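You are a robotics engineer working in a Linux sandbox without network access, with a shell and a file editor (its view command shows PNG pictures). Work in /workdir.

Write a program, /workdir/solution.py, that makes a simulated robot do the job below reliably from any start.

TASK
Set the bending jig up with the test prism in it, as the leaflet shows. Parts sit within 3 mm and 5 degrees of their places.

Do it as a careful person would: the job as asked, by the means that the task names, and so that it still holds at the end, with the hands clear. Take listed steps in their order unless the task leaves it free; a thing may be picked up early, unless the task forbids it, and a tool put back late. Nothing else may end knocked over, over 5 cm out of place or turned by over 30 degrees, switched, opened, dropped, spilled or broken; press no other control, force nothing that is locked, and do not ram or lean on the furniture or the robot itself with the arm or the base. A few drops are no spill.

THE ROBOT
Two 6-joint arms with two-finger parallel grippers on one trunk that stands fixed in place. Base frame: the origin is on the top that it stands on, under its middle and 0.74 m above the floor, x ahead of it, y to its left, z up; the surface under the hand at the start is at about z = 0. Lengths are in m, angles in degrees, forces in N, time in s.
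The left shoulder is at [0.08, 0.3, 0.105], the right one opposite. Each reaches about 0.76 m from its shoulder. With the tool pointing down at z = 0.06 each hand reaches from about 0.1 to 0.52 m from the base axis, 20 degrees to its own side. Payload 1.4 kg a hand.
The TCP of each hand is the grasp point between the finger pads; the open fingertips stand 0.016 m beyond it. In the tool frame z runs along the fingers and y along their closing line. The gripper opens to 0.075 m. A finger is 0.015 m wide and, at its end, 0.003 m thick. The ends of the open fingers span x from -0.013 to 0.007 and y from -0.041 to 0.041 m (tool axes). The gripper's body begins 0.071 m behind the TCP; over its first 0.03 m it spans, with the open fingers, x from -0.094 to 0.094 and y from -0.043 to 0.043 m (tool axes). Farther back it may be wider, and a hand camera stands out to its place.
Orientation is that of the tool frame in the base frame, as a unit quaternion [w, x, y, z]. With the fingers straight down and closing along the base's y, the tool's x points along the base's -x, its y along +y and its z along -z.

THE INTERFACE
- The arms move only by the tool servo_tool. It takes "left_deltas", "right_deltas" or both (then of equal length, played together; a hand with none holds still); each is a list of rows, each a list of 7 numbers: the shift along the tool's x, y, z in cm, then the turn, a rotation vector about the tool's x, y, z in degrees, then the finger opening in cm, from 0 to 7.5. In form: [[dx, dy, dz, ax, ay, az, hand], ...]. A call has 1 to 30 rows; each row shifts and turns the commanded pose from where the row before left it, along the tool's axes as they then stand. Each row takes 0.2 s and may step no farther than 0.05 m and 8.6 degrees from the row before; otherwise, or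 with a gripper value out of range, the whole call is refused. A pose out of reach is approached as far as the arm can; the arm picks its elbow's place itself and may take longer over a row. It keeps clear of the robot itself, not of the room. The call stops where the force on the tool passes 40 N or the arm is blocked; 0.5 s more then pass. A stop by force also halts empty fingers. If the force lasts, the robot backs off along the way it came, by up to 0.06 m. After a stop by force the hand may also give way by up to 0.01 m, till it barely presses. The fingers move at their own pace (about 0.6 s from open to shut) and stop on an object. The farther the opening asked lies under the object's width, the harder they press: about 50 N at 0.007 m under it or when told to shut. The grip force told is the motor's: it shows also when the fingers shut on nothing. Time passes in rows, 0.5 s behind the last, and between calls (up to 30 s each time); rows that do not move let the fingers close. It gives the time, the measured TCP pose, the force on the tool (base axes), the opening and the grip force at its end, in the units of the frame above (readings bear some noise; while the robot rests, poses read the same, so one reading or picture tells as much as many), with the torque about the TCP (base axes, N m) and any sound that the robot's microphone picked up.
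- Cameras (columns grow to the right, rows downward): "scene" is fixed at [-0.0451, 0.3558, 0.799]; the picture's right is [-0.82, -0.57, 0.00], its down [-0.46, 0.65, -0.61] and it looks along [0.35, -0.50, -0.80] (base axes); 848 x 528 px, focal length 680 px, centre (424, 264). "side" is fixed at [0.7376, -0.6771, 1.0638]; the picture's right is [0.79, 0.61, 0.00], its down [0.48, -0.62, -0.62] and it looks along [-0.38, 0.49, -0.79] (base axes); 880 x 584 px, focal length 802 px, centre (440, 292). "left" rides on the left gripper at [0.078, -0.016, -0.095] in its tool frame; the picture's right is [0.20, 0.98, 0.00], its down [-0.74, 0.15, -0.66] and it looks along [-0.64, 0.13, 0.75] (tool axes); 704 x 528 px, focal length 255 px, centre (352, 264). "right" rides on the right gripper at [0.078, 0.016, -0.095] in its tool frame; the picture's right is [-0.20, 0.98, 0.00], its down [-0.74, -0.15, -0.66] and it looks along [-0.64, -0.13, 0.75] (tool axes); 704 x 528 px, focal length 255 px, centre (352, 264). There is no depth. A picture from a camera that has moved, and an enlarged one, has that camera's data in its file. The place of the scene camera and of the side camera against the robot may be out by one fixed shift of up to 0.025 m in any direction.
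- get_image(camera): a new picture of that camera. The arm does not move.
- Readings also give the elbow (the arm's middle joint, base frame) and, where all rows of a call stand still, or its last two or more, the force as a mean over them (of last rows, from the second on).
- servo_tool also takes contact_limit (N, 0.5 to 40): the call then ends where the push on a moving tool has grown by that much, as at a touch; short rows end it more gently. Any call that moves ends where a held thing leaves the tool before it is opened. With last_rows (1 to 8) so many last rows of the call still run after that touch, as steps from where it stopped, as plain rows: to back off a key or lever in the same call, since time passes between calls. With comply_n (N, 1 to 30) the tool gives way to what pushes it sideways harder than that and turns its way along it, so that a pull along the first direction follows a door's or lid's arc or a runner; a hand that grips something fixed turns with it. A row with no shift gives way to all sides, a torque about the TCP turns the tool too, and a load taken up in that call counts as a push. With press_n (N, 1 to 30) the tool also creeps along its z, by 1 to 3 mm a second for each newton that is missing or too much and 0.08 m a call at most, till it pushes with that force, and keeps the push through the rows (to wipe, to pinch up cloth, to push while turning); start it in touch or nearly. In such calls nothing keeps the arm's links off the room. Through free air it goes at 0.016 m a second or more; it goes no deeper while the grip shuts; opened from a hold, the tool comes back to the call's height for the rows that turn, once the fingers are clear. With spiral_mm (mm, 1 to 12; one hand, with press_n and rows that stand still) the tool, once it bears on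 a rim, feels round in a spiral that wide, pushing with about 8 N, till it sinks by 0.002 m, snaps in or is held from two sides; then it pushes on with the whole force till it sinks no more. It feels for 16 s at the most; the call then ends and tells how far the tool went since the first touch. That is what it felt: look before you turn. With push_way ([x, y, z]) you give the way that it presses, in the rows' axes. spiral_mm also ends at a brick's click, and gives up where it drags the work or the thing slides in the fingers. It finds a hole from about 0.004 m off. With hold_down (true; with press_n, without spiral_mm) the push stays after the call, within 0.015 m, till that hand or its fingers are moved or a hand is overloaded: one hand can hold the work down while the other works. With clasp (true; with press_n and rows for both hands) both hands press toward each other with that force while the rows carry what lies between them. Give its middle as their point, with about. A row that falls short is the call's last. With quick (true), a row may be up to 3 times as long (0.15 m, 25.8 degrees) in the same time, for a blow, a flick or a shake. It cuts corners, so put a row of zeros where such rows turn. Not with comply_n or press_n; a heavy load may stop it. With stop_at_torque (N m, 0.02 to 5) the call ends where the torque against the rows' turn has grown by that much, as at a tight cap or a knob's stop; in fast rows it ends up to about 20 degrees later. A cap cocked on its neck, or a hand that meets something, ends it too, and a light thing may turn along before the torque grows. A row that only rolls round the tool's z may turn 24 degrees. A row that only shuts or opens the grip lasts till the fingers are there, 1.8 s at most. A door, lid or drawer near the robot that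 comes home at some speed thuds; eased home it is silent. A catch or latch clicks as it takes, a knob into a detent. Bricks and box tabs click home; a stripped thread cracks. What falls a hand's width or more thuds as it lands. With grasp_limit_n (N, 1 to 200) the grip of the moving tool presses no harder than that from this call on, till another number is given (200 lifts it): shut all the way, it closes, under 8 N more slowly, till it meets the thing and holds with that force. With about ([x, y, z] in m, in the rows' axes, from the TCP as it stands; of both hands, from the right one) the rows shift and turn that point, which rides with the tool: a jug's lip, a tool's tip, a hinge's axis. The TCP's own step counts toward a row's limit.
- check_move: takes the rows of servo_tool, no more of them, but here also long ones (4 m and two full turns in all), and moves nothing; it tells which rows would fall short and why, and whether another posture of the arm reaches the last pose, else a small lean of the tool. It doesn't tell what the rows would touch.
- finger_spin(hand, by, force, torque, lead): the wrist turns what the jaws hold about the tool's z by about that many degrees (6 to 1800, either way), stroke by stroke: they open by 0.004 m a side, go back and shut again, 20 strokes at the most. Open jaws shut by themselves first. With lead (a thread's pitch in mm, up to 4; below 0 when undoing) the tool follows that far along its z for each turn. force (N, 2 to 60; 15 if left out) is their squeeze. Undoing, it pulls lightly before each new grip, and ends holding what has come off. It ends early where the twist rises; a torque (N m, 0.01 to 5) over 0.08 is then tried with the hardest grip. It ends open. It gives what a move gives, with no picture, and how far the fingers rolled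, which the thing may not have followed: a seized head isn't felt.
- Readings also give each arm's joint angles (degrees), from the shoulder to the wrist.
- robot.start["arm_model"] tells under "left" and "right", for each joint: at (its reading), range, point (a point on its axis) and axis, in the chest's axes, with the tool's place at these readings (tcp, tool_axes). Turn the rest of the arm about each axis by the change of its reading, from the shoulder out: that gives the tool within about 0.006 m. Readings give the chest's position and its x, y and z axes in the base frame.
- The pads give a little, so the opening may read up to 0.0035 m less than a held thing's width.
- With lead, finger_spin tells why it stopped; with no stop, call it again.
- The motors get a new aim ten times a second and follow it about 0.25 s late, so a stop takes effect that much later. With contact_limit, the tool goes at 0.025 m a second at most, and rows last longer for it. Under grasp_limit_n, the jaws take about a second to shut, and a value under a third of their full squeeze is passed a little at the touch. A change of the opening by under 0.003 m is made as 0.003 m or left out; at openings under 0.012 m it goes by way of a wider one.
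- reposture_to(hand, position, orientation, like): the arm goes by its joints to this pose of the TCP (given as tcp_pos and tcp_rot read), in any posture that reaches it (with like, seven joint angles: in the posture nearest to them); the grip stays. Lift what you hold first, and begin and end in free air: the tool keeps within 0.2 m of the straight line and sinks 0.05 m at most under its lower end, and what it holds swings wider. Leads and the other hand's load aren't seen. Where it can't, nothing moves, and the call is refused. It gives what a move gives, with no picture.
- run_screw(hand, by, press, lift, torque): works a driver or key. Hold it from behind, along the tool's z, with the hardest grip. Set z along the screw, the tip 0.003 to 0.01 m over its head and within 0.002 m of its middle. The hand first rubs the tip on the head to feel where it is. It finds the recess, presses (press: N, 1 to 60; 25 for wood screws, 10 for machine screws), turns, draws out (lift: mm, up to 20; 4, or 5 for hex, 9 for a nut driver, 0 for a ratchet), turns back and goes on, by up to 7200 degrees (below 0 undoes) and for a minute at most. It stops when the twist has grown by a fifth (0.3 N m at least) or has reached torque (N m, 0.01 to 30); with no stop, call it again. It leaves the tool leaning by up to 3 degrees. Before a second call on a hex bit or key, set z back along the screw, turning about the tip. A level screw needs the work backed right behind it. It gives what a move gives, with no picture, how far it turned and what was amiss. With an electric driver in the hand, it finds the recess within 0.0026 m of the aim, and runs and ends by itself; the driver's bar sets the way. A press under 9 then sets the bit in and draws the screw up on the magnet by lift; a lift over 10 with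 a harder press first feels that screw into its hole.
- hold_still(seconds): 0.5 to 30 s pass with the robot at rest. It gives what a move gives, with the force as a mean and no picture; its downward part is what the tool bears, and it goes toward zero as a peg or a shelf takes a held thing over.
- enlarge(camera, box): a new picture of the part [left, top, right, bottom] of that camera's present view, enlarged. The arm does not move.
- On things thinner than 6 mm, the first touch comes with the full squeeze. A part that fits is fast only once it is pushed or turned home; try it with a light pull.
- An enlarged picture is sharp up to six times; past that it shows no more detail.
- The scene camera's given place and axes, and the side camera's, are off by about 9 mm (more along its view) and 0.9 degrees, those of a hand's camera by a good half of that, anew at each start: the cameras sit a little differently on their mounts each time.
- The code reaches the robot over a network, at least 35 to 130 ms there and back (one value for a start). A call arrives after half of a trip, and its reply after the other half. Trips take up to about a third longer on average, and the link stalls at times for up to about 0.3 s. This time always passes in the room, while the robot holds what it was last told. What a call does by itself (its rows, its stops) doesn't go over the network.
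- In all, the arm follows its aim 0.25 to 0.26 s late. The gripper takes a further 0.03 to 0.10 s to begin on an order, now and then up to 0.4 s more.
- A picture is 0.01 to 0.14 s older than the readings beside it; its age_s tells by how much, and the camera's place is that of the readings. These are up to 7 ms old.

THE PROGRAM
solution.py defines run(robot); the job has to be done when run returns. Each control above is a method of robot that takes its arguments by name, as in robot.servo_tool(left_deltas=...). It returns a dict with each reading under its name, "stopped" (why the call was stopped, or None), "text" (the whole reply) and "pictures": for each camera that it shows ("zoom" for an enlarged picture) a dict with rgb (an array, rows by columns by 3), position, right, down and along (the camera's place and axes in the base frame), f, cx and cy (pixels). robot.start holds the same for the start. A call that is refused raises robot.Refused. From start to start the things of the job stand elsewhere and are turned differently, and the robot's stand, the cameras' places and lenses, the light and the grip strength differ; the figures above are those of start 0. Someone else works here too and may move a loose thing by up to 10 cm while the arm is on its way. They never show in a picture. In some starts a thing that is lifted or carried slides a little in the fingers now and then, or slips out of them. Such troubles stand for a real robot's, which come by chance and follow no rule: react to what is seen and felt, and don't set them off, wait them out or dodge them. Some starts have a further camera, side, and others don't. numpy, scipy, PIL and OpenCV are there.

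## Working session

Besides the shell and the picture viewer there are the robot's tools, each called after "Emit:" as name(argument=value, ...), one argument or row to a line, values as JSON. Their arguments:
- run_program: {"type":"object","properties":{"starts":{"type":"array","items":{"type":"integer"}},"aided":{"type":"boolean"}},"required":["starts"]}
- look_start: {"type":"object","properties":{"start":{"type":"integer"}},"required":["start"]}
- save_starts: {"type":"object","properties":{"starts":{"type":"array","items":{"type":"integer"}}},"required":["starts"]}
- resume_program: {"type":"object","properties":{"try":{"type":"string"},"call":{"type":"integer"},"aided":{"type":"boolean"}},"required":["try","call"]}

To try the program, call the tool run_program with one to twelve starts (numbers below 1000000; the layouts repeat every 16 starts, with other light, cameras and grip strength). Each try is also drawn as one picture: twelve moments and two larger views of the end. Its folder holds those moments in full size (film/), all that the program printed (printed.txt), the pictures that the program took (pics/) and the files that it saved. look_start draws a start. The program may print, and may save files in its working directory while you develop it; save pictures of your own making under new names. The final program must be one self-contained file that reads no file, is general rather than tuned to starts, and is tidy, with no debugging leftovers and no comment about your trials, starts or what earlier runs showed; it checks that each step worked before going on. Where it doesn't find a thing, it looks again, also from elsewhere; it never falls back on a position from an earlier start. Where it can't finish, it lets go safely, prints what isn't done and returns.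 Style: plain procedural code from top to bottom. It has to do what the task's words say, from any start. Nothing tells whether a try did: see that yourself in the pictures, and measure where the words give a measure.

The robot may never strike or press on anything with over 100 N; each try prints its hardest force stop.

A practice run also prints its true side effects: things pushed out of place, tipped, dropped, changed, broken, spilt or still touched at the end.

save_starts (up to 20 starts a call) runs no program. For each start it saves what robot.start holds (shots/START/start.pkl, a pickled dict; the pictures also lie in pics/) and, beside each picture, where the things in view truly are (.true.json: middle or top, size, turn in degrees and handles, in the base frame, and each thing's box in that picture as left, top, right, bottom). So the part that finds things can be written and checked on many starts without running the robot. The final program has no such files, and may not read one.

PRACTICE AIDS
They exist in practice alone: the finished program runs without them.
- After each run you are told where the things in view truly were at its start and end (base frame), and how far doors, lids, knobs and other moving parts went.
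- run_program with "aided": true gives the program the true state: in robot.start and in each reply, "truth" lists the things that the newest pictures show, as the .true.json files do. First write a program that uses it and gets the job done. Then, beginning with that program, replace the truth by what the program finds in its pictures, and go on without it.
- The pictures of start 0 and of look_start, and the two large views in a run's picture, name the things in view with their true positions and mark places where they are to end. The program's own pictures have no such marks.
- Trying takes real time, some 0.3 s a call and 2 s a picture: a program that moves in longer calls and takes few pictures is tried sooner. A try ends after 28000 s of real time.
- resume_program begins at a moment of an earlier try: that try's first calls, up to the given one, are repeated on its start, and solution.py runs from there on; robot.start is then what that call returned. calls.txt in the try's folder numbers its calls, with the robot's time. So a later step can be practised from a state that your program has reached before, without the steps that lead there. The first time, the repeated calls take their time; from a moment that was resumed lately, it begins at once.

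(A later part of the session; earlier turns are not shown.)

```bash
cd /workdir; cat src/5_arm.py src/6_look.py
```

```text
# ---------------------------------------------------------------- moving the arms
# A link trails its command by the joint's friction and the gear's play, and sags by an amount that is
# learnt on the way. Moves end with the same run-up of all joints, so that they stick alike each time.

FRICTION = np.array([0.38, 0.63, 0.47, 0.38, 0.47, 0.44]) * DEG
RUN_UP = np.array([1.2, 1.8, 1.8, -1.6, 1.5, 1.3]) * DEG
GEAR_PLAY = np.array([0.13, 0.03, 0.02, 0.03, 0.07, 0.09]) * DEG
JOINT_SIGNS = {"left": np.array([-1, 1, 1, 1, -1, -1]), "right": np.ones(6)}
WIDE_OPEN = 75


def take_readings(reply):
    for hand, arm in arms.items():
        angles = (np.array(reply[hand + "_joint angles"])[[0, 1, 3, 4, 5, 6]] - [0, 0, 0, 0, 90, 0]) * DEG
        told = frame(R=Rotation.from_quat(np.roll(reply[hand + "_tcp_rot"], -1)).as_matrix())
        pose = blend(told, tool_pose(hand, angles * JOINT_SIGNS[hand]), 0.5)
        motors = joints_for(hand, frame(reply[hand + "_tcp_pos"], pose[:3, :3]))
        change = motors - arm.get("motors", motors)
        joints = np.clip(arm.get("joints", motors), motors - GEAR_PLAY, motors + GEAR_PLAY)
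        fade(SLOTS[hand][6:12], ARM_DOUBT[6:12], np.exp(-np.abs(change).max() / (25 * DEG)))
        arm.update(motors=motors, joints=joints, width=reply[hand + "_gripper_width"] / MM)


def forget_command(hand):
    arms[hand].update(command=arms[hand]["motors"], aim=arms[hand]["joints"], way=np.zeros(6), sag=np.zeros(6))


def follow(hand, path):
    """Leads the arm's links through these joint angles, one row each."""
    arm = arms[hand]
    aim, way, command = arm["aim"], arm["way"], arm["command"]
    needed = np.abs(np.array(path) - aim).max(0) > 0.3 * DEG
    rows = []
    for joints in path:
        moving = needed & (((joints - aim) * way > 0) | (np.abs(joints - aim) > 0.15 * DEG))
        way, aim = np.where(moving, np.sign(joints - aim), way), np.where(moving, joints, aim)
        before = tool_pose(hand, command)
        command = np.where(moving, np.clip(aim + arm["sag"] + way * FRICTION, LOWEST - DEG, HIGHEST + DEG), command)
        step = inverse(before) @ tool_pose(hand, command)
        rows.append([*(step[:3, 3] * 100), *(turn_vector(step[:3, :3]) / DEG), arm["opening"] / 10])
    for first in range(0, len(rows), 30):
        try:
            reply = rig["robot"].servo_tool(**{hand + "_deltas": np.array(rows[first:first + 30]).tolist()})
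            take_readings(reply)
            trouble = reply["stopped"]
        except rig["robot"].Refused as refusal:
            trouble = str(refusal)
        if trouble:
            forget_command(hand)
            raise Mishap(f"the {hand} arm was stopped: {trouble}")
    arm.update(command=command, aim=aim, way=way)


def learn_sag(hand, gain=0.8):
    """To be called after a move through free air."""
    arm = arms[hand]
    if np.abs(arm["aim"] - arm["joints"]).max() > 9 * DEG:
        forget_command(hand)
        raise Mishap(f"the {hand} arm did not get to its place")
    arm["sag"] = arm["sag"] + gain * (arm["aim"] - arm["joints"])


def eased(count):
    shares = np.linspace(0, 1, count + 1)[1:]
    return shares ** 2 * (3 - 2 * shares)


def paced(hand, joints_at, step):
    """Rows along a way, given as joint angles for shares from 0 to 1, that start and end gently."""
    poses = [tool_pose(hand, joints_at(share)) for share in np.linspace(0, 1, 13)]
    pace = 12 * np.max([gap(A, B) for A, B in zip(poses, poses[1:])], 0) / [step, 160 * DEG * step]
    return [joints_at(share) for share in eased(int(1.5 * pace.max()) + 2)]


def swing_through(hand, corners, gain=0.8):
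    """Turns the joints from one set of angles to the next, and runs up to the last."""
    start = corners[-1] - RUN_UP
    corners = [arms[hand]["aim"], *corners[:-1], start]
    path = [joints for a, b in zip(corners, corners[1:]) if np.abs(a - b).max() > 0.1 * DEG
            for joints in paced(hand, lambda share: a + share * (b - a), 36 * MM)]
    follow(hand, path + [start + share * RUN_UP for share in (0, *eased(5))])
    learn_sag(hand, gain)


def line_up(hand, goal, points, tolerance):
    """Brings the tool to a pose close by, till some points in its frame stand right as seen from above."""
    joints = joints_to(hand, goal)
    if joint_room(joints) < 0:
        raise Mishap(f"the {hand} arm can't reach that far")
    for gain in (0.7, 0.5, 0.5, 0.4, 0.4):
        miss = moved(true_tool(hand), points) - moved(goal, points)
        if np.linalg.norm(miss[:, :2], axis=1).max() < tolerance and -3.5 * MM < miss[:, 2].mean() < 7 * MM:
            return
        swing_through(hand, [joints], gain)


def shift_height(hand, change, step=12 * MM):
    """Moves the tool straight up or down, by at most `step` in a row."""
    start = true_tool(hand, arms[hand]["aim"])
    path = paced(hand, lambda share: joints_to(hand, raised(start, share * change)), step)
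    follow(hand, [np.clip(joints, LOWEST, HIGHEST) for joints in path])


def held_up(hand):
    """How far the tool stays above its aim."""
    return true_tool(hand)[2, 3] - true_tool(hand, arms[hand]["aim"])[2, 3]


def set_fingers(hand, opening):
    arms[hand]["opening"] = opening
    follow(hand, [arms[hand]["aim"]] * 3)


# ---------------------------------------------------------------- looking

MOUNTS = {"left": frame((0.078, -0.016, -0.0945), turn(np.array([-34.31, -27.97, 74.7]) * DEG)),
          "right": frame((0.078, 0.016, -0.095), turn(np.array([-29.48, -36.21, 96.83]) * DEG))}
SEARCH_STEP = {"base": 5, "board": 5, "leaflet": 9, "prism": 4, "crosshead": 4, "pad": 3, "roller": 3, "column": 3}
# The ways in which each thing can rest on the table, the usual one first.
RESTS = {"leaflet": [spun(2, -90)], "base": [np.eye(4)], "board": [np.eye(4)], "prism": [shifted(0, 0, 20)],
         "roller": [shifted(0, 0, 5) @ spun(0, 90)], "column": [shifted(0, 0, 7) @ spun(0, 90)],
         "crosshead": [shifted(0, 0, z) @ spun(0, tilt) for z, tilt in ((0, 0), (15.5, 90), (39, 180))],
         "pad": [shifted(0, 0, z) @ spun(0, tilt) for z, tilt in ((0, 0), (5.5, 43), (17, 90), (22, 180))]}
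TABLE_MIDDLE, TABLE_REACH = np.array([0.36, 0, 0]), (0.32, 0.58)
BACK_OF_TABLE = np.array([0.68, 0, 0]), (0.2, 0.35)
NEARBY = (0.14, 0.14)
FOUND = 0.5


def least_score(name):
    """The score from which a thing on the table counts as seen; bright steel stands out little there."""
    return 0.4 if kind(name) in ("roller", "column") else FOUND


def links_model(hand):
    """A rough shape of an arm as it stands."""
    model = empty_model()
    pan, shoulder = arms[hand]["joints"][:2]
    elbow = ROOT[hand] + about(2, pan) @ [0.02 + UPPER_ARM * np.sin(shoulder), 0, UPPER_ARM * np.cos(shoulder)]
    wrist = moved(true_tool(hand), -WRIST_TO_TCP) + WRIST_LINK * UP
    cube = np.array(list(product((-40, 40), repeat=3)))
    for a, b in ((ROOT[hand], elbow), (elbow, wrist)):
        add_hull(model, np.vstack([a / MM + cube, b / MM + cube]))
    return model


def as_picture(shot, camera):
    u, _, v = np.linalg.svd(np.stack([shot["right"], shot["down"], shot["along"]], 1))
    picture = {key: shot[key] for key in ("rgb", "f", "cx", "cy")}
    picture.update(camera=camera, given=frame(shot["position"], u @ v))
    if camera in HANDS:
        picture.update(joints=arms[camera]["joints"], fingers=finger_model(round(arms[camera]["width"])))
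    else:
        picture["arms"] = [body for hand in HANDS for body in (
            (links_model(hand), np.eye(4)), (hand_model(WIDE_OPEN), true_tool(hand)))]
    return picture


def shoot(camera, focus=None):
    """A new picture, enlarged to show the points of the world in `focus` if that is given."""
    if focus is not None:
        lens = rig["robot"].start["pictures"][camera]
        size = np.array(lens["rgb"].shape[1::-1])
        spots = np.clip(pixels(lens, moved(inverse(camera_pose(as_picture(lens, camera))), focus)), 0, size)
        half = size * np.clip((np.ptp(spots, axis=0) / size).max() + 0.08, 0.3 if camera in HANDS else 0.2, 1) / 2
        if half[0] < 0.42 * size[0]:
            middle = np.clip((spots.min(0) + spots.max(0)) / 2, half, size - half)
            box = np.round([*(middle - half), *(middle + half)]).astype(int).tolist()
            return as_picture(rig["robot"].enlarge(camera=camera, box=box)["pictures"]["zoom"], camera)
    return as_picture(rig["robot"].get_image(camera=camera)["pictures"][camera], camera)


def screens_for(picture, names):
    """All that may hide the named things, in the camera's frame."""
    back = inverse(camera_pose(picture))
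    screens = [(model, back @ pose) for model, pose in obstacles(names) + picture.get("arms", [])]
    if picture["camera"] in HANDS:
        screens.append((picture["fingers"], inverse(arms[picture["camera"]]["mount"])))
    return screens


def best_fit(picture, model, expected, doubt, screens, starts, enough=0.6):
    """Fits a model from one start after the other, till one does well."""
    best = None
    for start in starts:
        result = fit(picture, model, expected, doubt, screens, start, (4, 2.5, 1.5, 0.8, 0.5))
        if best is None or result["score"] > best["score"]:
            best = result
        if best["score"] > enough:
            break
    return fit(picture, model, expected, doubt, screens, best["pose"], (0.5, 0.3))


def scattered(model, expected, doubt, count):
    """The expected pose, and others such as the doubt allows."""
    draws = np.random.default_rng(0).normal(size=(count, 6)) * np.linspace(0, 1.5, count)[:, None] ** 0.5
    return (twisted(expected, change, model["middle"]) for change in draws @ np.linalg.cholesky(doubt).T)


def doubt_about(local, pivot, shifts, turns):
    """The doubt of a pose that may be out by so many mm and degrees along the axes it is given in."""
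    R = local[:3, :3].T
    slopes = np.block([[R, R @ np.cross(moved(local, pivot), np.eye(3))], [0 * R, R]])
    return (slopes * np.concatenate([np.array(shifts) * MM, np.array(turns) * DEG]) ** 2) @ slopes.T


def calibrate_camera(hand):
    """Finds how the hand's camera sits by looking at the fingers."""
    picture = shoot(hand, moved(true_tool(hand), MM * np.array(list(product((-30, 8), (-52, 52), (-20, 18))))))
    model, expected = picture["fingers"], inverse(MOUNTS[hand])
    doubt = doubt_about(expected, model["middle"], (5, 5, 5), (0.35, 0.35, 0.35))
    result = best_fit(picture, model, expected, doubt, [], scattered(model, expected, doubt, 14), 0.75)
    if result["score"] > FOUND:
        arms[hand]["mount"] = inverse(result["pose"])
    return result["score"] > FOUND


def candidates(name, picture, rests, centre, reach):
    """Places on the table where the picture may show a thing, the best first, each with its merit."""
    model, camera, screens = model_of(name), camera_pose(picture), screens_for(picture, [name])
    back = inverse(camera)
    others = obstacles([name, "leaflet"] + [other for other in things if things[other]["on"] in (name, *HANDS)])
    entries = []
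    for pose in search(picture, camera, screens, model, rests, centre, reach, SEARCH_STEP[kind(name)] * MM):
        if clearance([(model, pose)], others) > -15 * MM:
            doubt = doubt_about(frame(R=pose[:3, :3]), np.zeros(3), (8, 8, 10), (2, 2, 6))
            result = fit(picture, model, back @ pose, doubt, screens, back @ pose, (4, 2.5, 1.5, 1))
            colours = colour_match(picture, model, result["pose"], screens)
            merit = result["score"] * min(1, 0.45 + 0.8 * colours) * min(1, 0.5 + result["share"])
            entries.append({"merit": merit, "pose": pose, "seen": result["pose"], "picture": picture})
    return sorted(entries, key=lambda entry: -entry["merit"])


def better(first, second):
    """The second of two fits only where it does clearly better."""
    return second if second["score"] > first["score"] + 0.035 else first


def sight(name, picture, starts=None, least_share=0.0):
    """Looks for a thing on the table about where it is expected, and learns from it."""
    riders = ["prism"] if name == "base" and is_fitted("prism") else []
    model = {**model_of(name), "riders": [(model_of(other), things[other]["local"]) for other in riders]}
    screens = screens_for(picture, [name, *riders])
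    expected, _, doubt = expectation(name, picture, belief["mean"])
    if visible_edges(picture, model, expected, screens)[2] < least_share:
        return False
    result = best_fit(picture, model, expected, doubt, screens, starts or [expected])
    blur = np.sqrt(np.trace(doubt[:3, :3]))
    if not starts and (result["score"] < 0.62 or blur > 6 * MM):
        pose = pose_of(name)
        rests = [spun(2, yaw) @ frame((0, 0, pose[2, 3]), pose[:3, :3]) for yaw in (-10, -5, 0, 5, 10)]
        near = candidates(name, picture, rests, pose[:3, 3] * [1, 1, 0], (2 * blur + 12 * MM,) * 2)
        starts = [entry["seen"] for entry in near[:2]]
    doubt = doubt + 100 * MODEL_DOUBT
    result = better(result, best_fit(picture, model, expected, doubt, screens, starts or [result["pose"]], 1))
    change = twist(expected, result["pose"], model["middle"])
    if result["score"] < least_score(name) or result["count"] < 50 or change @ np.linalg.solve(doubt, change) > 50:
        return False
    learn(name, picture, result)
    return True


def adopt(name, entry):
    """Takes a candidate for the thing's new place, if it stands a closer look."""
    before = things.get(name), belief["mean"].copy(), belief["doubt"].copy()
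    put_on_table(name, entry["pose"])
    if sight(name, entry["picture"], [entry["seen"]]):
        return True
    things[name], belief["mean"], belief["doubt"] = before
    if not things[name]:
        del things[name]
    return False


def turned(spot, rest, turns):
    return [spot @ spun(2, yaw) @ rest for yaw in turns]


def turned_rests(name, count=1):
    """The first so many of a thing's rests, each turned in all the ways that look different."""
    rests, before = [], frame(R=pose_of(name)[:3, :3]) if name in things else np.eye(4)
    for rest in RESTS[kind(name)][:count]:
        level = abs(rest[2, 2]) > 0.99
        turns = {"leaflet": range(-44, 45, 4), "board": range(0, 360, 6), "pad": [0] if level else range(0, 360, 20),
                 "crosshead": range(0, 180 if level else 360, 6)}.get(kind(name), range(-90, 90, 6))
        rests += turned(before, rest, turns)
    return rests


def seek(name, picture, rests, centre, reach):
    """Searches a part of the table for a thing, and checks the likely places in enlarged pictures."""
    model, checked = model_of(name), []
    for entry in candidates(name, picture, rests, centre * [1, 1, 0], reach)[:4]:
        place = moved(entry["pose"], model["middle"])
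        if entry["merit"] < 0.65 * least_score(name) or any(np.linalg.norm(place - other) < 15 * MM for other in checked):
            continue
        checked.append(place)
        if entry["merit"] < 0.68 or len(rests) > 60 or kind(name) == "pad":
            close = shoot(picture["camera"], box_around(place, model["radius"] + 15 * MM))
            entry = max([{"merit": 0}] + candidates(name, close, rests, entry["pose"][:3, 3] * [1, 1, 0], (0.025, 0.025)),
                        key=lambda other: other["merit"])
        if entry["merit"] > least_score(name) and adopt(name, entry):
            return True
    return False


def sight_or_seek(name, picture):
    """Looks for the base or the board where it is expected, and else as far round as it may have been moved."""
    return sight(name, picture) or seek(name, shoot(picture["camera"]), turned_rests(name), pose_of(name)[:3, 3], NEARBY)


def refit(name, picture, shifts, turns, tries, enough=0.7):
    """Fits a thing that may be out by so many mm and degrees along the axes of what it rides on."""
    model, local = model_of(name), things[name]["local"]
    expected = inverse(camera_pose(picture)) @ pose_of(name)
    pivot = model["middle"] - (0 if things[name]["on"] in HANDS else local[:3, :3].T @ moved(local, model["middle"]))
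    doubt = doubt_about(local, pivot, shifts, turns)
    result = best_fit(picture, model, expected, doubt, screens_for(picture, [name]),
                      scattered(model, expected, doubt, tries), enough)
    return {**result, "local": local @ inverse(expected) @ result["pose"]}


def accept(name, result, least=FOUND):
    if result["score"] > least and result["count"] >= 20:
        things[name].update(local=result["local"], seen=True)
    return things[name]["local"] is result["local"]


def measure(name, picture, least=FOUND):
    """Measures how a part sits in its holder or seat."""
    return accept(name, refit(name, picture, (1.8, 1.8, 1.2), (2.5, 2.5, 2.5), 12), least)


def measure_held(name, picture):
    """Measures how a part sits in the fingers; it may have slid or swung between them."""
    return accept(name, better(refit(name, picture, (3, 0.4, 3), (0.6, 4, 0.6), 4),
                               refit(name, picture, (7, 0.4, 9), (0.6, 12, 0.6), 40, 1)))


def box_around(point, half):
    return point + half * np.array(list(product((-1, 1), repeat=3)))
```

```bash
cd /workdir; cat src/7_plan.py
```

```text
# ---------------------------------------------------------------- planning

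def spins(step):
    return [spun(2, angle) for angle in range(0, 360, step)]


def grasps(heights, depths, tilts, offsets=(0,)):
    """Tool poses in a part's frame, with their costs; the pads meet the part so far beyond the TCP."""
    return [(shifted(offset, 0, height) @ spun(1, -tilt) @ frame(R=DOWN) @ shifted(1, 0, -depth), abs(offset) / 25)
            for offset, height, depth, tilt in product(offsets, heights, depths, tilts)]


ROD_TURNS = [flip @ spin for flip in (np.eye(4), spun(0, 180)) for spin in spins(10)]
# For each kind of part, in mm: its width, the opening to take it, the slack allowed in taking it, how far
# above its seat it comes free and is safely guided, and how far the soft arm may aim below it to press it
# home. Then its main axis, its grasps, and the turns that leave it as it is.
PARTS = {
    "roller": {"width": 10, "opening": 24, "slack": 2, "entry": 18, "guided": 7, "press": 7, "axis": 2,
               "grasps": grasps((0, 5), (10.5, 12.5), range(70, 141, 10)), "turns": ROD_TURNS},
    "column": {"width": 14, "opening": 40, "slack": 4, "entry": 22, "guided": 6, "press": 7, "axis": 2,
               "grasps": grasps((24, 36), (9, 12), range(0, 71, 10)), "turns": ROD_TURNS},
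    "prism": {"width": 40, "opening": 64, "slack": 5, "entry": 12, "guided": 4, "press": 7, "axis": 0,
              "grasps": grasps((-2,), (9,), range(-30, 41, 5)),
              "turns": [spun(0, roll) @ spin for roll in range(0, 360, 90) for spin in spins(180)]},
    "crosshead": {"width": 31, "opening": 56, "slack": 4, "entry": 48, "guided": 7, "press": 6, "axis": 0,
                  "grasps": grasps((21,), (9,), range(-30, 46, 5), (0, 24)), "turns": spins(180)},
    "pad": {"width": 34, "opening": 58, "slack": 2.5, "entry": 9, "guided": 6, "press": 3.5, "axis": 2,
            "grasps": grasps((15,), (9,), range(-50, 71, 10)), "turns": spins(10)}}
SPOTS = [frame((x, y, 0)) for x, y in product(np.arange(0.17, 0.54, 0.045), np.arange(-0.36, 0.37, 0.045))]
FINGERTIPS = MM * np.array([[0, -15, 12], [0, 15, 12]])
FAR = 30 * MM
# The room to be left in the joints and round the hand, when a grasp is chosen and when it is a given.
WIDE_MARGINS, NARROW_MARGINS = (3 * DEG, 0.8 * MM), (1.5 * DEG, -1 * MM)


def distance_to(model, points):
    points = points[((points > model["low"] - FAR) & (points < model["high"] + FAR)).all(1)]
    if not len(points):
        return np.inf
    return np.maximum.reduceat(points @ model["planes"][:, :3].T + model["planes"][:, 3], model["first_planes"], 1).min()


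def clearance(bodies, others):
    """The least gap between some (model, pose) pairs and others, up to FAR; below 0 where they overlap."""
    least = FAR
    for (a, A), (b, B) in product(bodies, others):
        if np.linalg.norm(moved(A, a["middle"]) - moved(B, b["middle"])) < a["radius"] + b["radius"] + FAR:
            T = inverse(B) @ A
            spare = 10 * MM if b is MODELS["leaflet"] else 0
            least = min(least, distance_to(b, moved(T, a["probes"])) - spare,
                        distance_to(a, moved(inverse(T), b["probes"])) - spare)
    return least


def lowest(bodies):
    return min(moved(pose, model["corners"])[:, 2].min() for model, pose in bodies)


def height_to_clear(name, pose, tool):
    """How far the tool must rise for its fingertips to be well above a part."""
    top = moved(pose, model_of(name)["corners"])[:, 2].max()
    return max(top - moved(tool, 16 * MM * UP)[2] + 12 * MM, 25 * MM)


def height_to_free(name):
    """How far a part must rise to be well out of its seat or holder."""
    return max(PARTS[kind(name)]["entry"] + 12, 32) * MM


def strain(hand, tool, rise, least_room):
    """How awkward it is for the arm to hold the tool so, and so much higher; infinite if it can't."""
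    joints = joints_to(hand, tool)
    room = joint_room(joints)
    if room > least_room:
        room = min(room, joint_room(joints_to(hand, raised(tool, rise))))
    if room < least_room:
        return np.inf
    return ((np.arccos(min(-tool[2, 2], 1)) / (40 * DEG)) ** 2 + max(0, 1.25 - room / (8 * DEG)) ** 2
            + 0.3 * (joints[5] / (100 * DEG)) ** 2 + max(0, 2 - joints[2] / (25 * DEG)) ** 2)


def best_turn(hand, name, pose, opening, grasp, bound, margins):
    """The cheapest of a part's like poses at which the hand can take or leave it, and the cost."""
    least_room, least_gap = margins
    options = []
    for like in PARTS[kind(name)]["turns"]:
        tool = pose @ like @ grasp
        if tool[2, 2] < -0.3:
            rise = max(height_to_clear(name, pose, tool), height_to_free(name))
            options.append((strain(hand, tool, rise, least_room), rise, pose @ like))
    best, others = (bound, None), obstacles([name]) + [(model_of(name), pose)]
    for cost, rise, like in sorted(options, key=lambda option: option[0]):
        if cost >= best[0]:
            break
        room = FAR
        for height in (0, rise / 3, rise):
            body = [(hand_model(opening), raised(like @ grasp, height))]
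            room = min(room, lowest(body), clearance(body, others)) if room > least_gap else room
        cost += max(0, 1.6 - room / (2.5 * MM)) ** 2
        if room > least_gap and cost < best[0]:
            best = cost, like
    return best


def all_holds(name):
    return [(hand, grasp, cost) for hand in HANDS for grasp, cost in PARTS[kind(name)]["grasps"]]


def best_hold(name, holds, take=None, put=None, margins=WIDE_MARGINS):
    """The cheapest of some (hand, grasp, cost) to take a part at one pose and put it at another, or None."""
    part, best = PARTS[kind(name)], {"cost": 14.0}
    for hand, grasp, cost in holds:
        plan = {"hand": hand, "grasp": grasp, "cost": cost}
        for step, pose, opening in (("put", put, part["width"] + 12), ("take", take, part["opening"])):
            if pose is not None:
                more, plan[step] = best_turn(hand, name, pose, opening, grasp, best["cost"] - plan["cost"], margins)
                if plan[step] is None:
                    break
                plan["cost"] += more
        else:
            best = plan
    return best if "hand" in best else None


def plan_put(hand, name, goal):
    """How the hand can put a part at its goal, as it holds it now, or None."""
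    return best_hold(name, [(hand, inverse(things[name]["local"]), 0)], put=goal, margins=NARROW_MARGINS)


def plan_lay_aside(hand, name, goal):
    """Where on the table to leave a held part, if possible so that a hand can take it on to its goal."""
    onward = [other for other in all_holds(name) if best_hold(name, [other], put=goal)]
    others, near = obstacles([name]), (pose_of(name)[:3, 3] + goal[:3, 3]) / 2
    options = []
    for spot in sorted(SPOTS, key=lambda spot: np.linalg.norm(spot[:3, 3] - near)):
        for pose in turned(spot, RESTS[kind(name)][0], range(0, 180, 30)):
            plan = clearance([(model_of(name), pose)], others) > 25 * MM and plan_put(hand, name, pose)
            if plan:
                second = best_hold(name, onward, pose, goal)
                options.append((plan["cost"] + (second["cost"] if second else 100), plan["put"]))
        if any(cost < 2 + len(options) / 15 for cost, _ in options):
            break
    if not options:
        raise Mishap(f"there is no free spot for the {name}")
    return min(options, key=lambda option: option[0])[1]


def tilted(hand, tool, degrees):
    """The tool with its fingers tilted away from the arm's foot."""
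    outward = unit((tool[:3, 3] - ROOT[hand]) * [1, 1, 0])
    return frame(tool[:3, 3], turn(np.cross(outward, UP) * degrees * DEG) @ tool[:3, :3])


def lifted(hand, tool, height):
    """Joint angles for the tool so much higher, and tilted as far as the wrist needs; or None."""
    for tilt in range(0, 61, 3):
        joints = joints_to(hand, tilted(hand, raised(tool, height), tilt))
        if joint_room(joints) > 0.5 * DEG:
            return joints
    return None


def hand_bodies(hand, tool):
    return ([(hand_model(round(max(arms[hand]["width"], arms[hand]["opening"]))), tool)]
            + [(model_of(name), tool @ things[name]["local"]) for name in held_by(hand)])


def way_is_free(hand, a, b, others, spare, floor):
    for share in np.linspace(0, 1, int(np.abs(b - a).max() / (2.5 * DEG)) + 3):
        bodies = hand_bodies(hand, true_tool(hand, a + share * (b - a)))
        if lowest(bodies) < floor or clearance(bodies, others) < spare:
            return False
    return True


def travel(hand, goal):
    """Takes the tool to a pose by the lowest free way: up, across and down."""
    others = obstacles(held_by(hand))
    floor = 50 * MM if held_by(hand) else 135 * MM
    ends = []
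    for tool in (true_tool(hand), goal):
        spare = min(clearance(hand_bodies(hand, tool), others), 8 * MM) - 2 * MM
        tops = [(height, lifted(hand, tool, height * MM)) for height in (0, 15, 35, 60, 90, 120, 160, 200)]
        ends.append([(height, top) for height, top in tops if top is not None
                     and way_is_free(hand, top, top, others, 14 * MM, floor)
                     and way_is_free(hand, joints_to(hand, tool), top, others, spare, -1)])
    for (_, a), (height, b) in sorted(product(*ends), key=lambda pair: pair[0][0] + pair[1][0]):
        if way_is_free(hand, a, b, others, 14 * MM, floor):
            swing_through(hand, [a, b, joints_to(hand, goal)] if height else [a, b])
            return
    raise Mishap(f"there is no free way for the {hand} arm")


def park_pose(hand):
    return true_tool(hand, np.array([90 if hand == "left" else -90, -15, 90, 78, 0, 0]) * DEG)


def park(hand):
    if gap(true_tool(hand), park_pose(hand))[0] > 30 * MM:
        travel(hand, park_pose(hand))


def turn_to(hand):
    """Gets the other arm out of this one's way."""
    park(HANDS[hand == "left"])


def view_pose(hand, point, roll=0):
    """A free pose from which the hand's camera looks down on a point, and its cost."""
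    best, others = (np.inf, None), obstacles()
    for tilt, spin in product(range(10, 56, 15), (0, 30, -30, 60, -60)):
        pan = np.arctan2(*(point - ROOT[hand])[1::-1])
        tool = tilted(hand, frame(point, about(2, pan + (roll + spin) * DEG) @ DOWN), tilt)
        tool = tool @ frame((0, 0, (0.175 - point[2]) / tool[2, 2]))
        cost = strain(hand, tool, 0, WIDE_MARGINS[0]) + abs(spin) / 30
        if cost < best[0] and clearance(hand_bodies(hand, tool), others) > 20 * MM:
            best = cost, tool
    return best


def view(point, hands=HANDS, roll=0):
    """A picture of a point's surroundings by the hand that gets there more easily, or None."""
    hand = min(hands, key=lambda hand: np.linalg.norm(point - ROOT[hand]))
    tool = view_pose(hand, point, roll)[1]
    if tool is None:
        return None
    turn_to(hand)
    travel(hand, tool)
    return shoot(hand)
```

```bash
cd /workdir; cat src/8_job.py
```

```text
# ---------------------------------------------------------------- finding the things

ON_BOARD = {"roller 1": shifted(20, 0, 21) @ spun(0, 90), "roller 2": shifted(75, 0, 21) @ spun(0, 90),
            "column 1": shifted(-60, 35, 63), "column 2": shifted(-60, -35, 63)}
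SEATS = {"roller": [shifted(x, 0, 35) @ spun(0, 90) for x in (50, -50)], "prism": [shifted(0, 0, 60)],
         "column": [shifted(0, y, 73) for y in (58, -58)],
         "crosshead": [shifted(0, 0, 80) @ spun(2, 90)], "pad": [shifted(0, 0, 31)]}
VIEW_POINTS = [np.array([x, y, 0]) for y, x in product((0.13, 0.4, -0.13, -0.4), (0.24, 0.46))]
VIEW_REACH = (0.2, 0.2)
LEDGES = {"board": (4, 12), "base": (9, 20)}
BIG_THINGS, LOOSE_PARTS = ("leaflet", "base", "board"), ("crosshead", "prism", "pad")
last_places = {}


def fixed_cameras():
    return [camera for camera in FIXED_CAMERAS if camera in rig["robot"].start["pictures"]]


def lose(name):
    last_places[name] = pose_of(name)[:3, 3]
    del things[name]


def lookouts(near):
    """Pictures from one place after the other, each with the part of the table to search in it."""
    for hand in HANDS:
        if np.linalg.norm(true_tool(hand)[:2, 3] - near[:2]) < 0.1:
            yield shoot(hand), near, NEARBY
    yield view(near), near, NEARBY
    for hand in HANDS:
        park(hand)
    for camera in fixed_cameras():
        yield shoot(camera), TABLE_MIDDLE, TABLE_REACH
    for hand, roll in product(HANDS, (-50, 50)):
        yield view(near, [hand], roll), near, NEARBY
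    for point in sorted(VIEW_POINTS, key=lambda point: np.linalg.norm(point - near)):
        yield view(point), point, VIEW_REACH


def places_on(on, name, picture, near):
    """Where a picture may show a part on a support: in its holder or seat, or lying on or against it."""
    homes = [ON_BOARD[name]] if on == "board" and name in ON_BOARD else free_seats(name) * (on == support_of(name))
    places = [local for local in homes if np.linalg.norm((pose_of(on) @ local)[:2, 3] - near[:2]) < 0.06]
    for height in LEDGES.get(on, ()):
        rests = [raised(rest, height * MM) for rest in turned_rests(name, 2)]
        entries = candidates(name, picture, rests, pose_of(on)[:3, 3], (0.16, 0.16))[:2]
        places += [inverse(pose_of(on)) @ camera_pose(picture) @ entry["seen"] for entry in entries if entry["merit"] > 0.3]
    return places


def seek_on_supports(name, picture, near):
    """Searches a hand's picture for a part on the board or on the jig."""
    best = 0.6, None
    supports = [on for on in ("board", "base") if sight(on, picture, least_share=0.1)]
    for on in supports + ["crosshead"] * (name == "pad" and "base" in supports):
        for local in places_on(on, name, picture, near):
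            things[name] = {"on": on, "local": local}
            result = refit(name, picture, (4, 4, 5), (7, 7, 7), 16, 1)
            body = [(model_of(name), pose_of(on) @ result["local"])]
            if (result["score"] > best[0] and result["count"] > 40 and lowest(body) > -4 * MM
                    and clearance(body, obstacles([name])) < 5 * MM):
                best = result["score"], {"on": on, "local": result["local"]}
            del things[name]
    if best[1]:
        things[name] = best[1]
    return name in things


def find(name):
    """Finds a thing whose place is not known, looking from one place after the other."""
    near = pose_of(name)[:3, 3] if name in things else last_places.get(name, TABLE_MIDDLE)
    for picture, centre, reach in lookouts(near):
        if picture and (name in ORDER and picture["camera"] in HANDS and seek_on_supports(name, picture, near)
                        or seek(name, picture, turned_rests(name, 4), centre, reach)):
            return
    raise Mishap(f"the {name} can't be found")


def notice(picture, centre, reach):
    """Takes in a picture: the big things once more, and in a part of the table those not yet found."""
    for name in (BIG_THINGS + LOOSE_PARTS) * bool(picture):
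        if name not in things:
            seek(name, picture, turned_rests(name), *(BACK_OF_TABLE if name == "leaflet" else (centre, reach)))
        elif name in BIG_THINGS:
            sight(name, picture, least_share=0.3)


def start_up(robot):
    """Lifts the hands off the table's things, finds how their cameras sit, and parks them."""
    rig["robot"] = robot
    spreads = np.concatenate(list(DOUBTS.values()))
    belief.update(mean=0 * spreads, doubt=np.diag(spreads ** 2))
    things.clear()
    arms.update({hand: {"opening": WIDE_OPEN, "mount": MOUNTS[hand]} for hand in HANDS})
    take_readings(robot.start)
    for hand in HANDS:
        forget_command(hand)
        swing_through(hand, [lifted(hand, true_tool(hand), rise * MM) for rise in (25, 70)])
        calibrated = calibrate_camera(hand)
        if calibrated:
            notice(shoot(hand), true_tool(hand)[:3, 3], VIEW_REACH)
        park(hand)
        if not calibrated and not calibrate_camera(hand):
            raise Mishap(f"the {hand} camera does not show the fingers")


def survey():
    """Finds all the things, and ties the cameras and both arms together by looks at the base and the board."""
    for camera in fixed_cameras():
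        notice(shoot(camera), TABLE_MIDDLE, TABLE_REACH)
    for point in VIEW_POINTS:
        if any(name not in things for name in ("base", "board") + LOOSE_PARTS):
            notice(view(point), point, VIEW_REACH)
    for name, hands, roll in [*product(["base"], (["left"], ["right"]), (-35, 35)), ("board", HANDS, 0)]:
        if name not in things:
            find(name)
        picture = view(pose_of(name)[:3, 3], hands, roll)
        if picture and not sight_or_seek(name, picture):
            find(name)
        elif picture and "leaflet" in things:
            sight("leaflet", picture, least_share=0.3)
        elif picture:
            seek("leaflet", picture, turned_rests("leaflet"), *BACK_OF_TABLE)
    things.update({name: {"on": "board", "local": local} for name, local in ON_BOARD.items()})


# ---------------------------------------------------------------- taking and setting down

def support_of(name):
    return "crosshead" if name == "pad" else "base"


def free_seats(name):
    """The seats for a part that no other part has taken, the farthest from the board's arm first."""
    on = support_of(name)
    taken = [thing["local"] for other, thing in things.items() if other != name and thing["on"] == on]
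    seats = [seat for seat in SEATS.get(kind(name), []) if all(gap(seat, local)[0] > 5 * MM for local in taken)]
    return sorted(seats, key=lambda seat: -np.linalg.norm(
        (pose_of(on) @ seat)[:3, 3] - ROOT["left" if pose_of("board")[1, 3] > 0 else "right"]))


def is_seated(name):
    axis, local = PARTS[kind(name)]["axis"], things[name]["local"]
    return things[name]["on"] == support_of(name) and "seen" in things[name] and any(
        gap(seat, local)[0] < 2.7 * MM and abs(seat[:3, axis] @ local[:3, axis]) > np.cos(4.5 * DEG)
        for seat in SEATS[kind(name)])


def sight_support(hand, on, picture):
    """Makes sure of where the base, the board or the fitted crosshead is."""
    if things[on]["on"] != "table":
        sight(things[on]["on"], picture)
        if not measure(on, picture):
            raise Mishap(f"the {on} can't be made out")
    elif not sight(on, picture):
        if not sight_or_seek(on, shoot(hand)):
            find(on)
        raise Mishap(f"the {on} was not seen where it had been")


def look_at(hand, name):
    """Measures a part that lies before the hand."""
    on = things[name]["on"]
    corners = moved(pose_of(name), model_of(name)["corners"])
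    picture = shoot(hand, np.vstack([corners, box_around(corners.mean(0), 40 * MM if on == "table" else 55 * MM)]))
    if on == "table":
        seen = sight(name, picture)
    else:
        sight_support(hand, on, picture)
        seen = measure(name, picture)
    if not seen:
        lose(name)
        raise Mishap(f"the {name} is not where it should be")


def in_fingers(hand, name):
    return abs(arms[hand]["width"] - PARTS[kind(name)]["width"] + 1) < 4


def check_hold(hand, name):
    if not in_fingers(hand, name):
        raise Mishap(f"the {name} is not in the fingers")


def take(name, goal):
    """Grips a part, if possible so that the hand can bring it to its goal, and lifts it clear."""
    plan = best_hold(name, all_holds(name), pose_of(name), goal) or best_hold(name, all_holds(name), pose_of(name))
    if not plan:
        raise Mishap(f"no hand can take the {name}")
    hand, planned = plan["hand"], plan["take"] @ plan["grasp"]
    grasp, slack = inverse(pose_of(name)) @ planned, PARTS[kind(name)]["slack"] * MM
    rise = height_to_clear(name, pose_of(name), planned)

    def tool_by_sight():
        look_at(hand, name)
        distance, angle = gap(pose_of(name) @ grasp, planned)
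        if distance > 20 * MM or angle > 10 * DEG:
            raise Mishap(f"the {name} lies elsewhere than thought")
        return pose_of(name) @ grasp

    turn_to(hand)
    arms[hand]["opening"] = PARTS[kind(name)]["opening"]
    travel(hand, true_tool(hand, lifted(hand, planned, rise + 10 * MM)))
    tool = tool_by_sight()
    if is_seated(name):
        return
    for leeway in (1, 1.15, 1.3):
        line_up(hand, raised(tool, rise), FINGERTIPS, 0.55 * slack)
        shift_height(hand, tool[2, 3] - true_tool(hand)[2, 3] + 0.4 * slack)
        tool = tool_by_sight()
        for _ in range(3):
            if 0.5 * slack < true_tool(hand)[2, 3] - tool[2, 3] and held_up(hand) < 9 * MM:
                shift_height(hand, tool[2, 3] - true_tool(hand)[2, 3])
        if np.abs(moved(inverse(tool) @ true_tool(hand), FINGERTIPS) - FINGERTIPS).max() < leeway * slack:
            break
        shift_height(hand, rise)
    else:
        raise Mishap(f"the fingers don't get to the {name}")
    offset = (inverse(true_tool(hand)) @ tool)[:3, 3] * [1, 0, 1]
    set_fingers(hand, 0)
    things[name] = {"on": hand, "local": frame(offset) @ inverse(plan["grasp"]), "misses": 0}
    check_hold(hand, name)
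    shift_height(hand, height_to_free(name), 8 * MM)
    learn_sag(hand)
    check_hold(hand, name)


def look_at_seat(hand, name, on, seat):
    """Measures a support and the held part in one picture; gives the part's pose on it."""
    check_hold(hand, name)
    corners = moved(pose_of(name), model_of(name)["corners"])
    around = box_around(moved(pose_of(on), seat[:3, 3] * [1, 1, 0] + 35 * MM * UP), 45 * MM)
    picture = shoot(hand, np.vstack([corners, around]))
    sight_support(hand, on, picture)
    if not (measure_held(name, picture) or measure_held(name, shoot(hand))):
        raise Mishap(f"the {name} can't be made out in the fingers")
    return inverse(pose_of(on)) @ pose_of(name)


def lower(hand, name, level, press):
    """Lowers a held part in short steps till it is at this height, or holds the tool so far above its aim."""
    for _ in range(16):
        left = pose_of(name)[2, 3] - level
        if left < 1.2 * MM or held_up(hand) > press:
            return
        shift_height(hand, -min(left + 1.5 * MM, press + 2.5 * MM - held_up(hand)), 5 * MM)


def let_go(hand, name):
    set_fingers(hand, PARTS[kind(name)]["width"] + 12)
    shift_height(hand, height_to_clear(name, pose_of(name), true_tool(hand)), 10 * MM)
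    learn_sag(hand)
    look_at(hand, name)


def set_in(hand, name, on, seat):
    """Brings a held part over a seat, lines it up by sight, lowers it till it sits, and lets go."""
    part, planned = PARTS[kind(name)], things[name]["local"]
    corners = model_of(name)["corners"]
    corners = corners[moved(seat, corners)[:, 2] < moved(seat, corners)[:, 2].min() + 12 * MM]

    def tool_at(height):
        return raised(pose_of(on) @ seat @ inverse(things[name]["local"]), height)

    travel(hand, tool_at(height_to_free(name)))
    for look in range(6):
        miss = moved(look_at_seat(hand, name, on, seat), corners) - moved(seat, corners)
        distance, angle = gap(inverse(things[name]["local"]), inverse(planned))
        if distance > 6 * MM or angle > 6 * DEG:
            raise Mishap(f"the {name} has slid in the fingers")
        if look and np.linalg.norm(miss[:, :2], axis=1).max() < (1.1 + 0.1 * look) * MM:
            break
        line_up(hand, tool_at((part["entry"] + 5) * MM), moved(things[name]["local"], corners), 0.9 * MM)
    else:
        raise Mishap(f"the {name} can't be lined up with its seat")
    for press, enough in ((part["press"], 2.5), (1.8 * part["press"], part["guided"])):
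        lower(hand, name, (pose_of(on) @ seat)[2, 3], press * MM)
        height = (look_at_seat(hand, name, on, seat)[2, 3] - seat[2, 3]) / MM
        if height < enough:
            things[name] = {"on": on, "local": seat}
            let_go(hand, name)
            return
        if held_up(hand) > part["press"] * MM and height > part["entry"] - 2.5:
            break
    raise Mishap(f"the {name} does not go home")


def lay_aside(hand, name, goal):
    """Puts a held part back in its holder, or else on the table."""
    plan = name in ON_BOARD and plan_put(hand, name, pose_of("board") @ ON_BOARD[name])
    if plan:
        set_in(hand, name, "board", inverse(pose_of("board")) @ plan["put"])
        return
    spot = plan_lay_aside(hand, name, goal)
    travel(hand, raised(spot @ inverse(things[name]["local"]), height_to_free(name)))
    check_hold(hand, name)
    lower(hand, name, spot[2, 3] - 6 * MM, 7 * MM)
    put_on_table(name, spot, PLACE_DOUBT / 8)
    let_go(hand, name)


def get_clear(name):
    """After a mishap: notes a part that has left the fingers, and lifts the hands out of the work."""
    for hand in HANDS:
        if name in held_by(hand) and not in_fingers(hand, name):
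            lose(name)
        if not held_by(hand) and arms[hand]["opening"] == 0:
            set_fingers(hand, PARTS[kind(name)]["opening"])
        others = obstacles(held_by(hand))
        for height in np.arange(0, 80, 10) * MM:
            bodies = hand_bodies(hand, raised(true_tool(hand, arms[hand]["aim"]), height))
            if clearance(bodies, others) > 10 * MM and lowest(bodies) > 25 * MM:
                break
        if height:
            shift_height(hand, height, 8 * MM)


# ---------------------------------------------------------------- the job

def advance(name):
    """Takes the step that the part's state calls for."""
    on = support_of(name)
    goal = pose_of(on) @ free_seats(name)[0]
    if name not in things:
        find(name)
    elif is_seated(name):
        things[name]["fitted"] = True
    elif things[name]["on"] in HANDS:
        hand = things[name]["on"]
        plan = things[name]["misses"] < 3 and plan_put(hand, name, goal)
        things[name]["misses"] += 1
        if plan:
            set_in(hand, name, on, inverse(pose_of(on)) @ plan["put"])
        else:
            lay_aside(hand, name, goal)
    else:
        take(name, goal)


def persist(name, step, done, patience):
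    """Repeats a step of the work on a part till it is done; tells whether it is."""
    upset = False
    for _ in range(patience):
        if done(name):
            break
        try:
            if upset:
                upset = False
                get_clear(name)
            step(name)
        except Mishap as mishap:
            print(f"Trying again, as {mishap}.")
            upset = True
    return done(name)


def is_down(name):
    return name not in things or things[name]["on"] not in HANDS


def give_up(name):
    """Lays a part aside, or failing that sets it down right where it is."""
    if not persist(name, lambda _: lay_aside(things[name]["on"], name, pose_of(name)), is_down, 4):
        hand = things[name]["on"]
        for _ in range(3):
            lower(hand, name, 0, 7 * MM)
        set_fingers(hand, PARTS[kind(name)]["opening"])
        lose(name)
        get_clear(name)


def go_away(hand):
    try:
        park(hand)
    except Mishap as mishap:
        print(f"The {hand} hand is not parked, as {mishap}.")


def run(robot):
    try:
        start_up(robot)
        survey()
        for name in ORDER:
            if not persist(name, advance, is_fitted, 24):
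                give_up(name)
                break
    except Mishap as mishap:
        print(f"Stopping, as {mishap}.")
    for hand in HANDS:
        go_away(hand)
    missing = [name for name in ORDER if not is_fitted(name)]
    print("Not fitted: " + ", ".join(missing) + "." if missing else "The jig is set up.")
```

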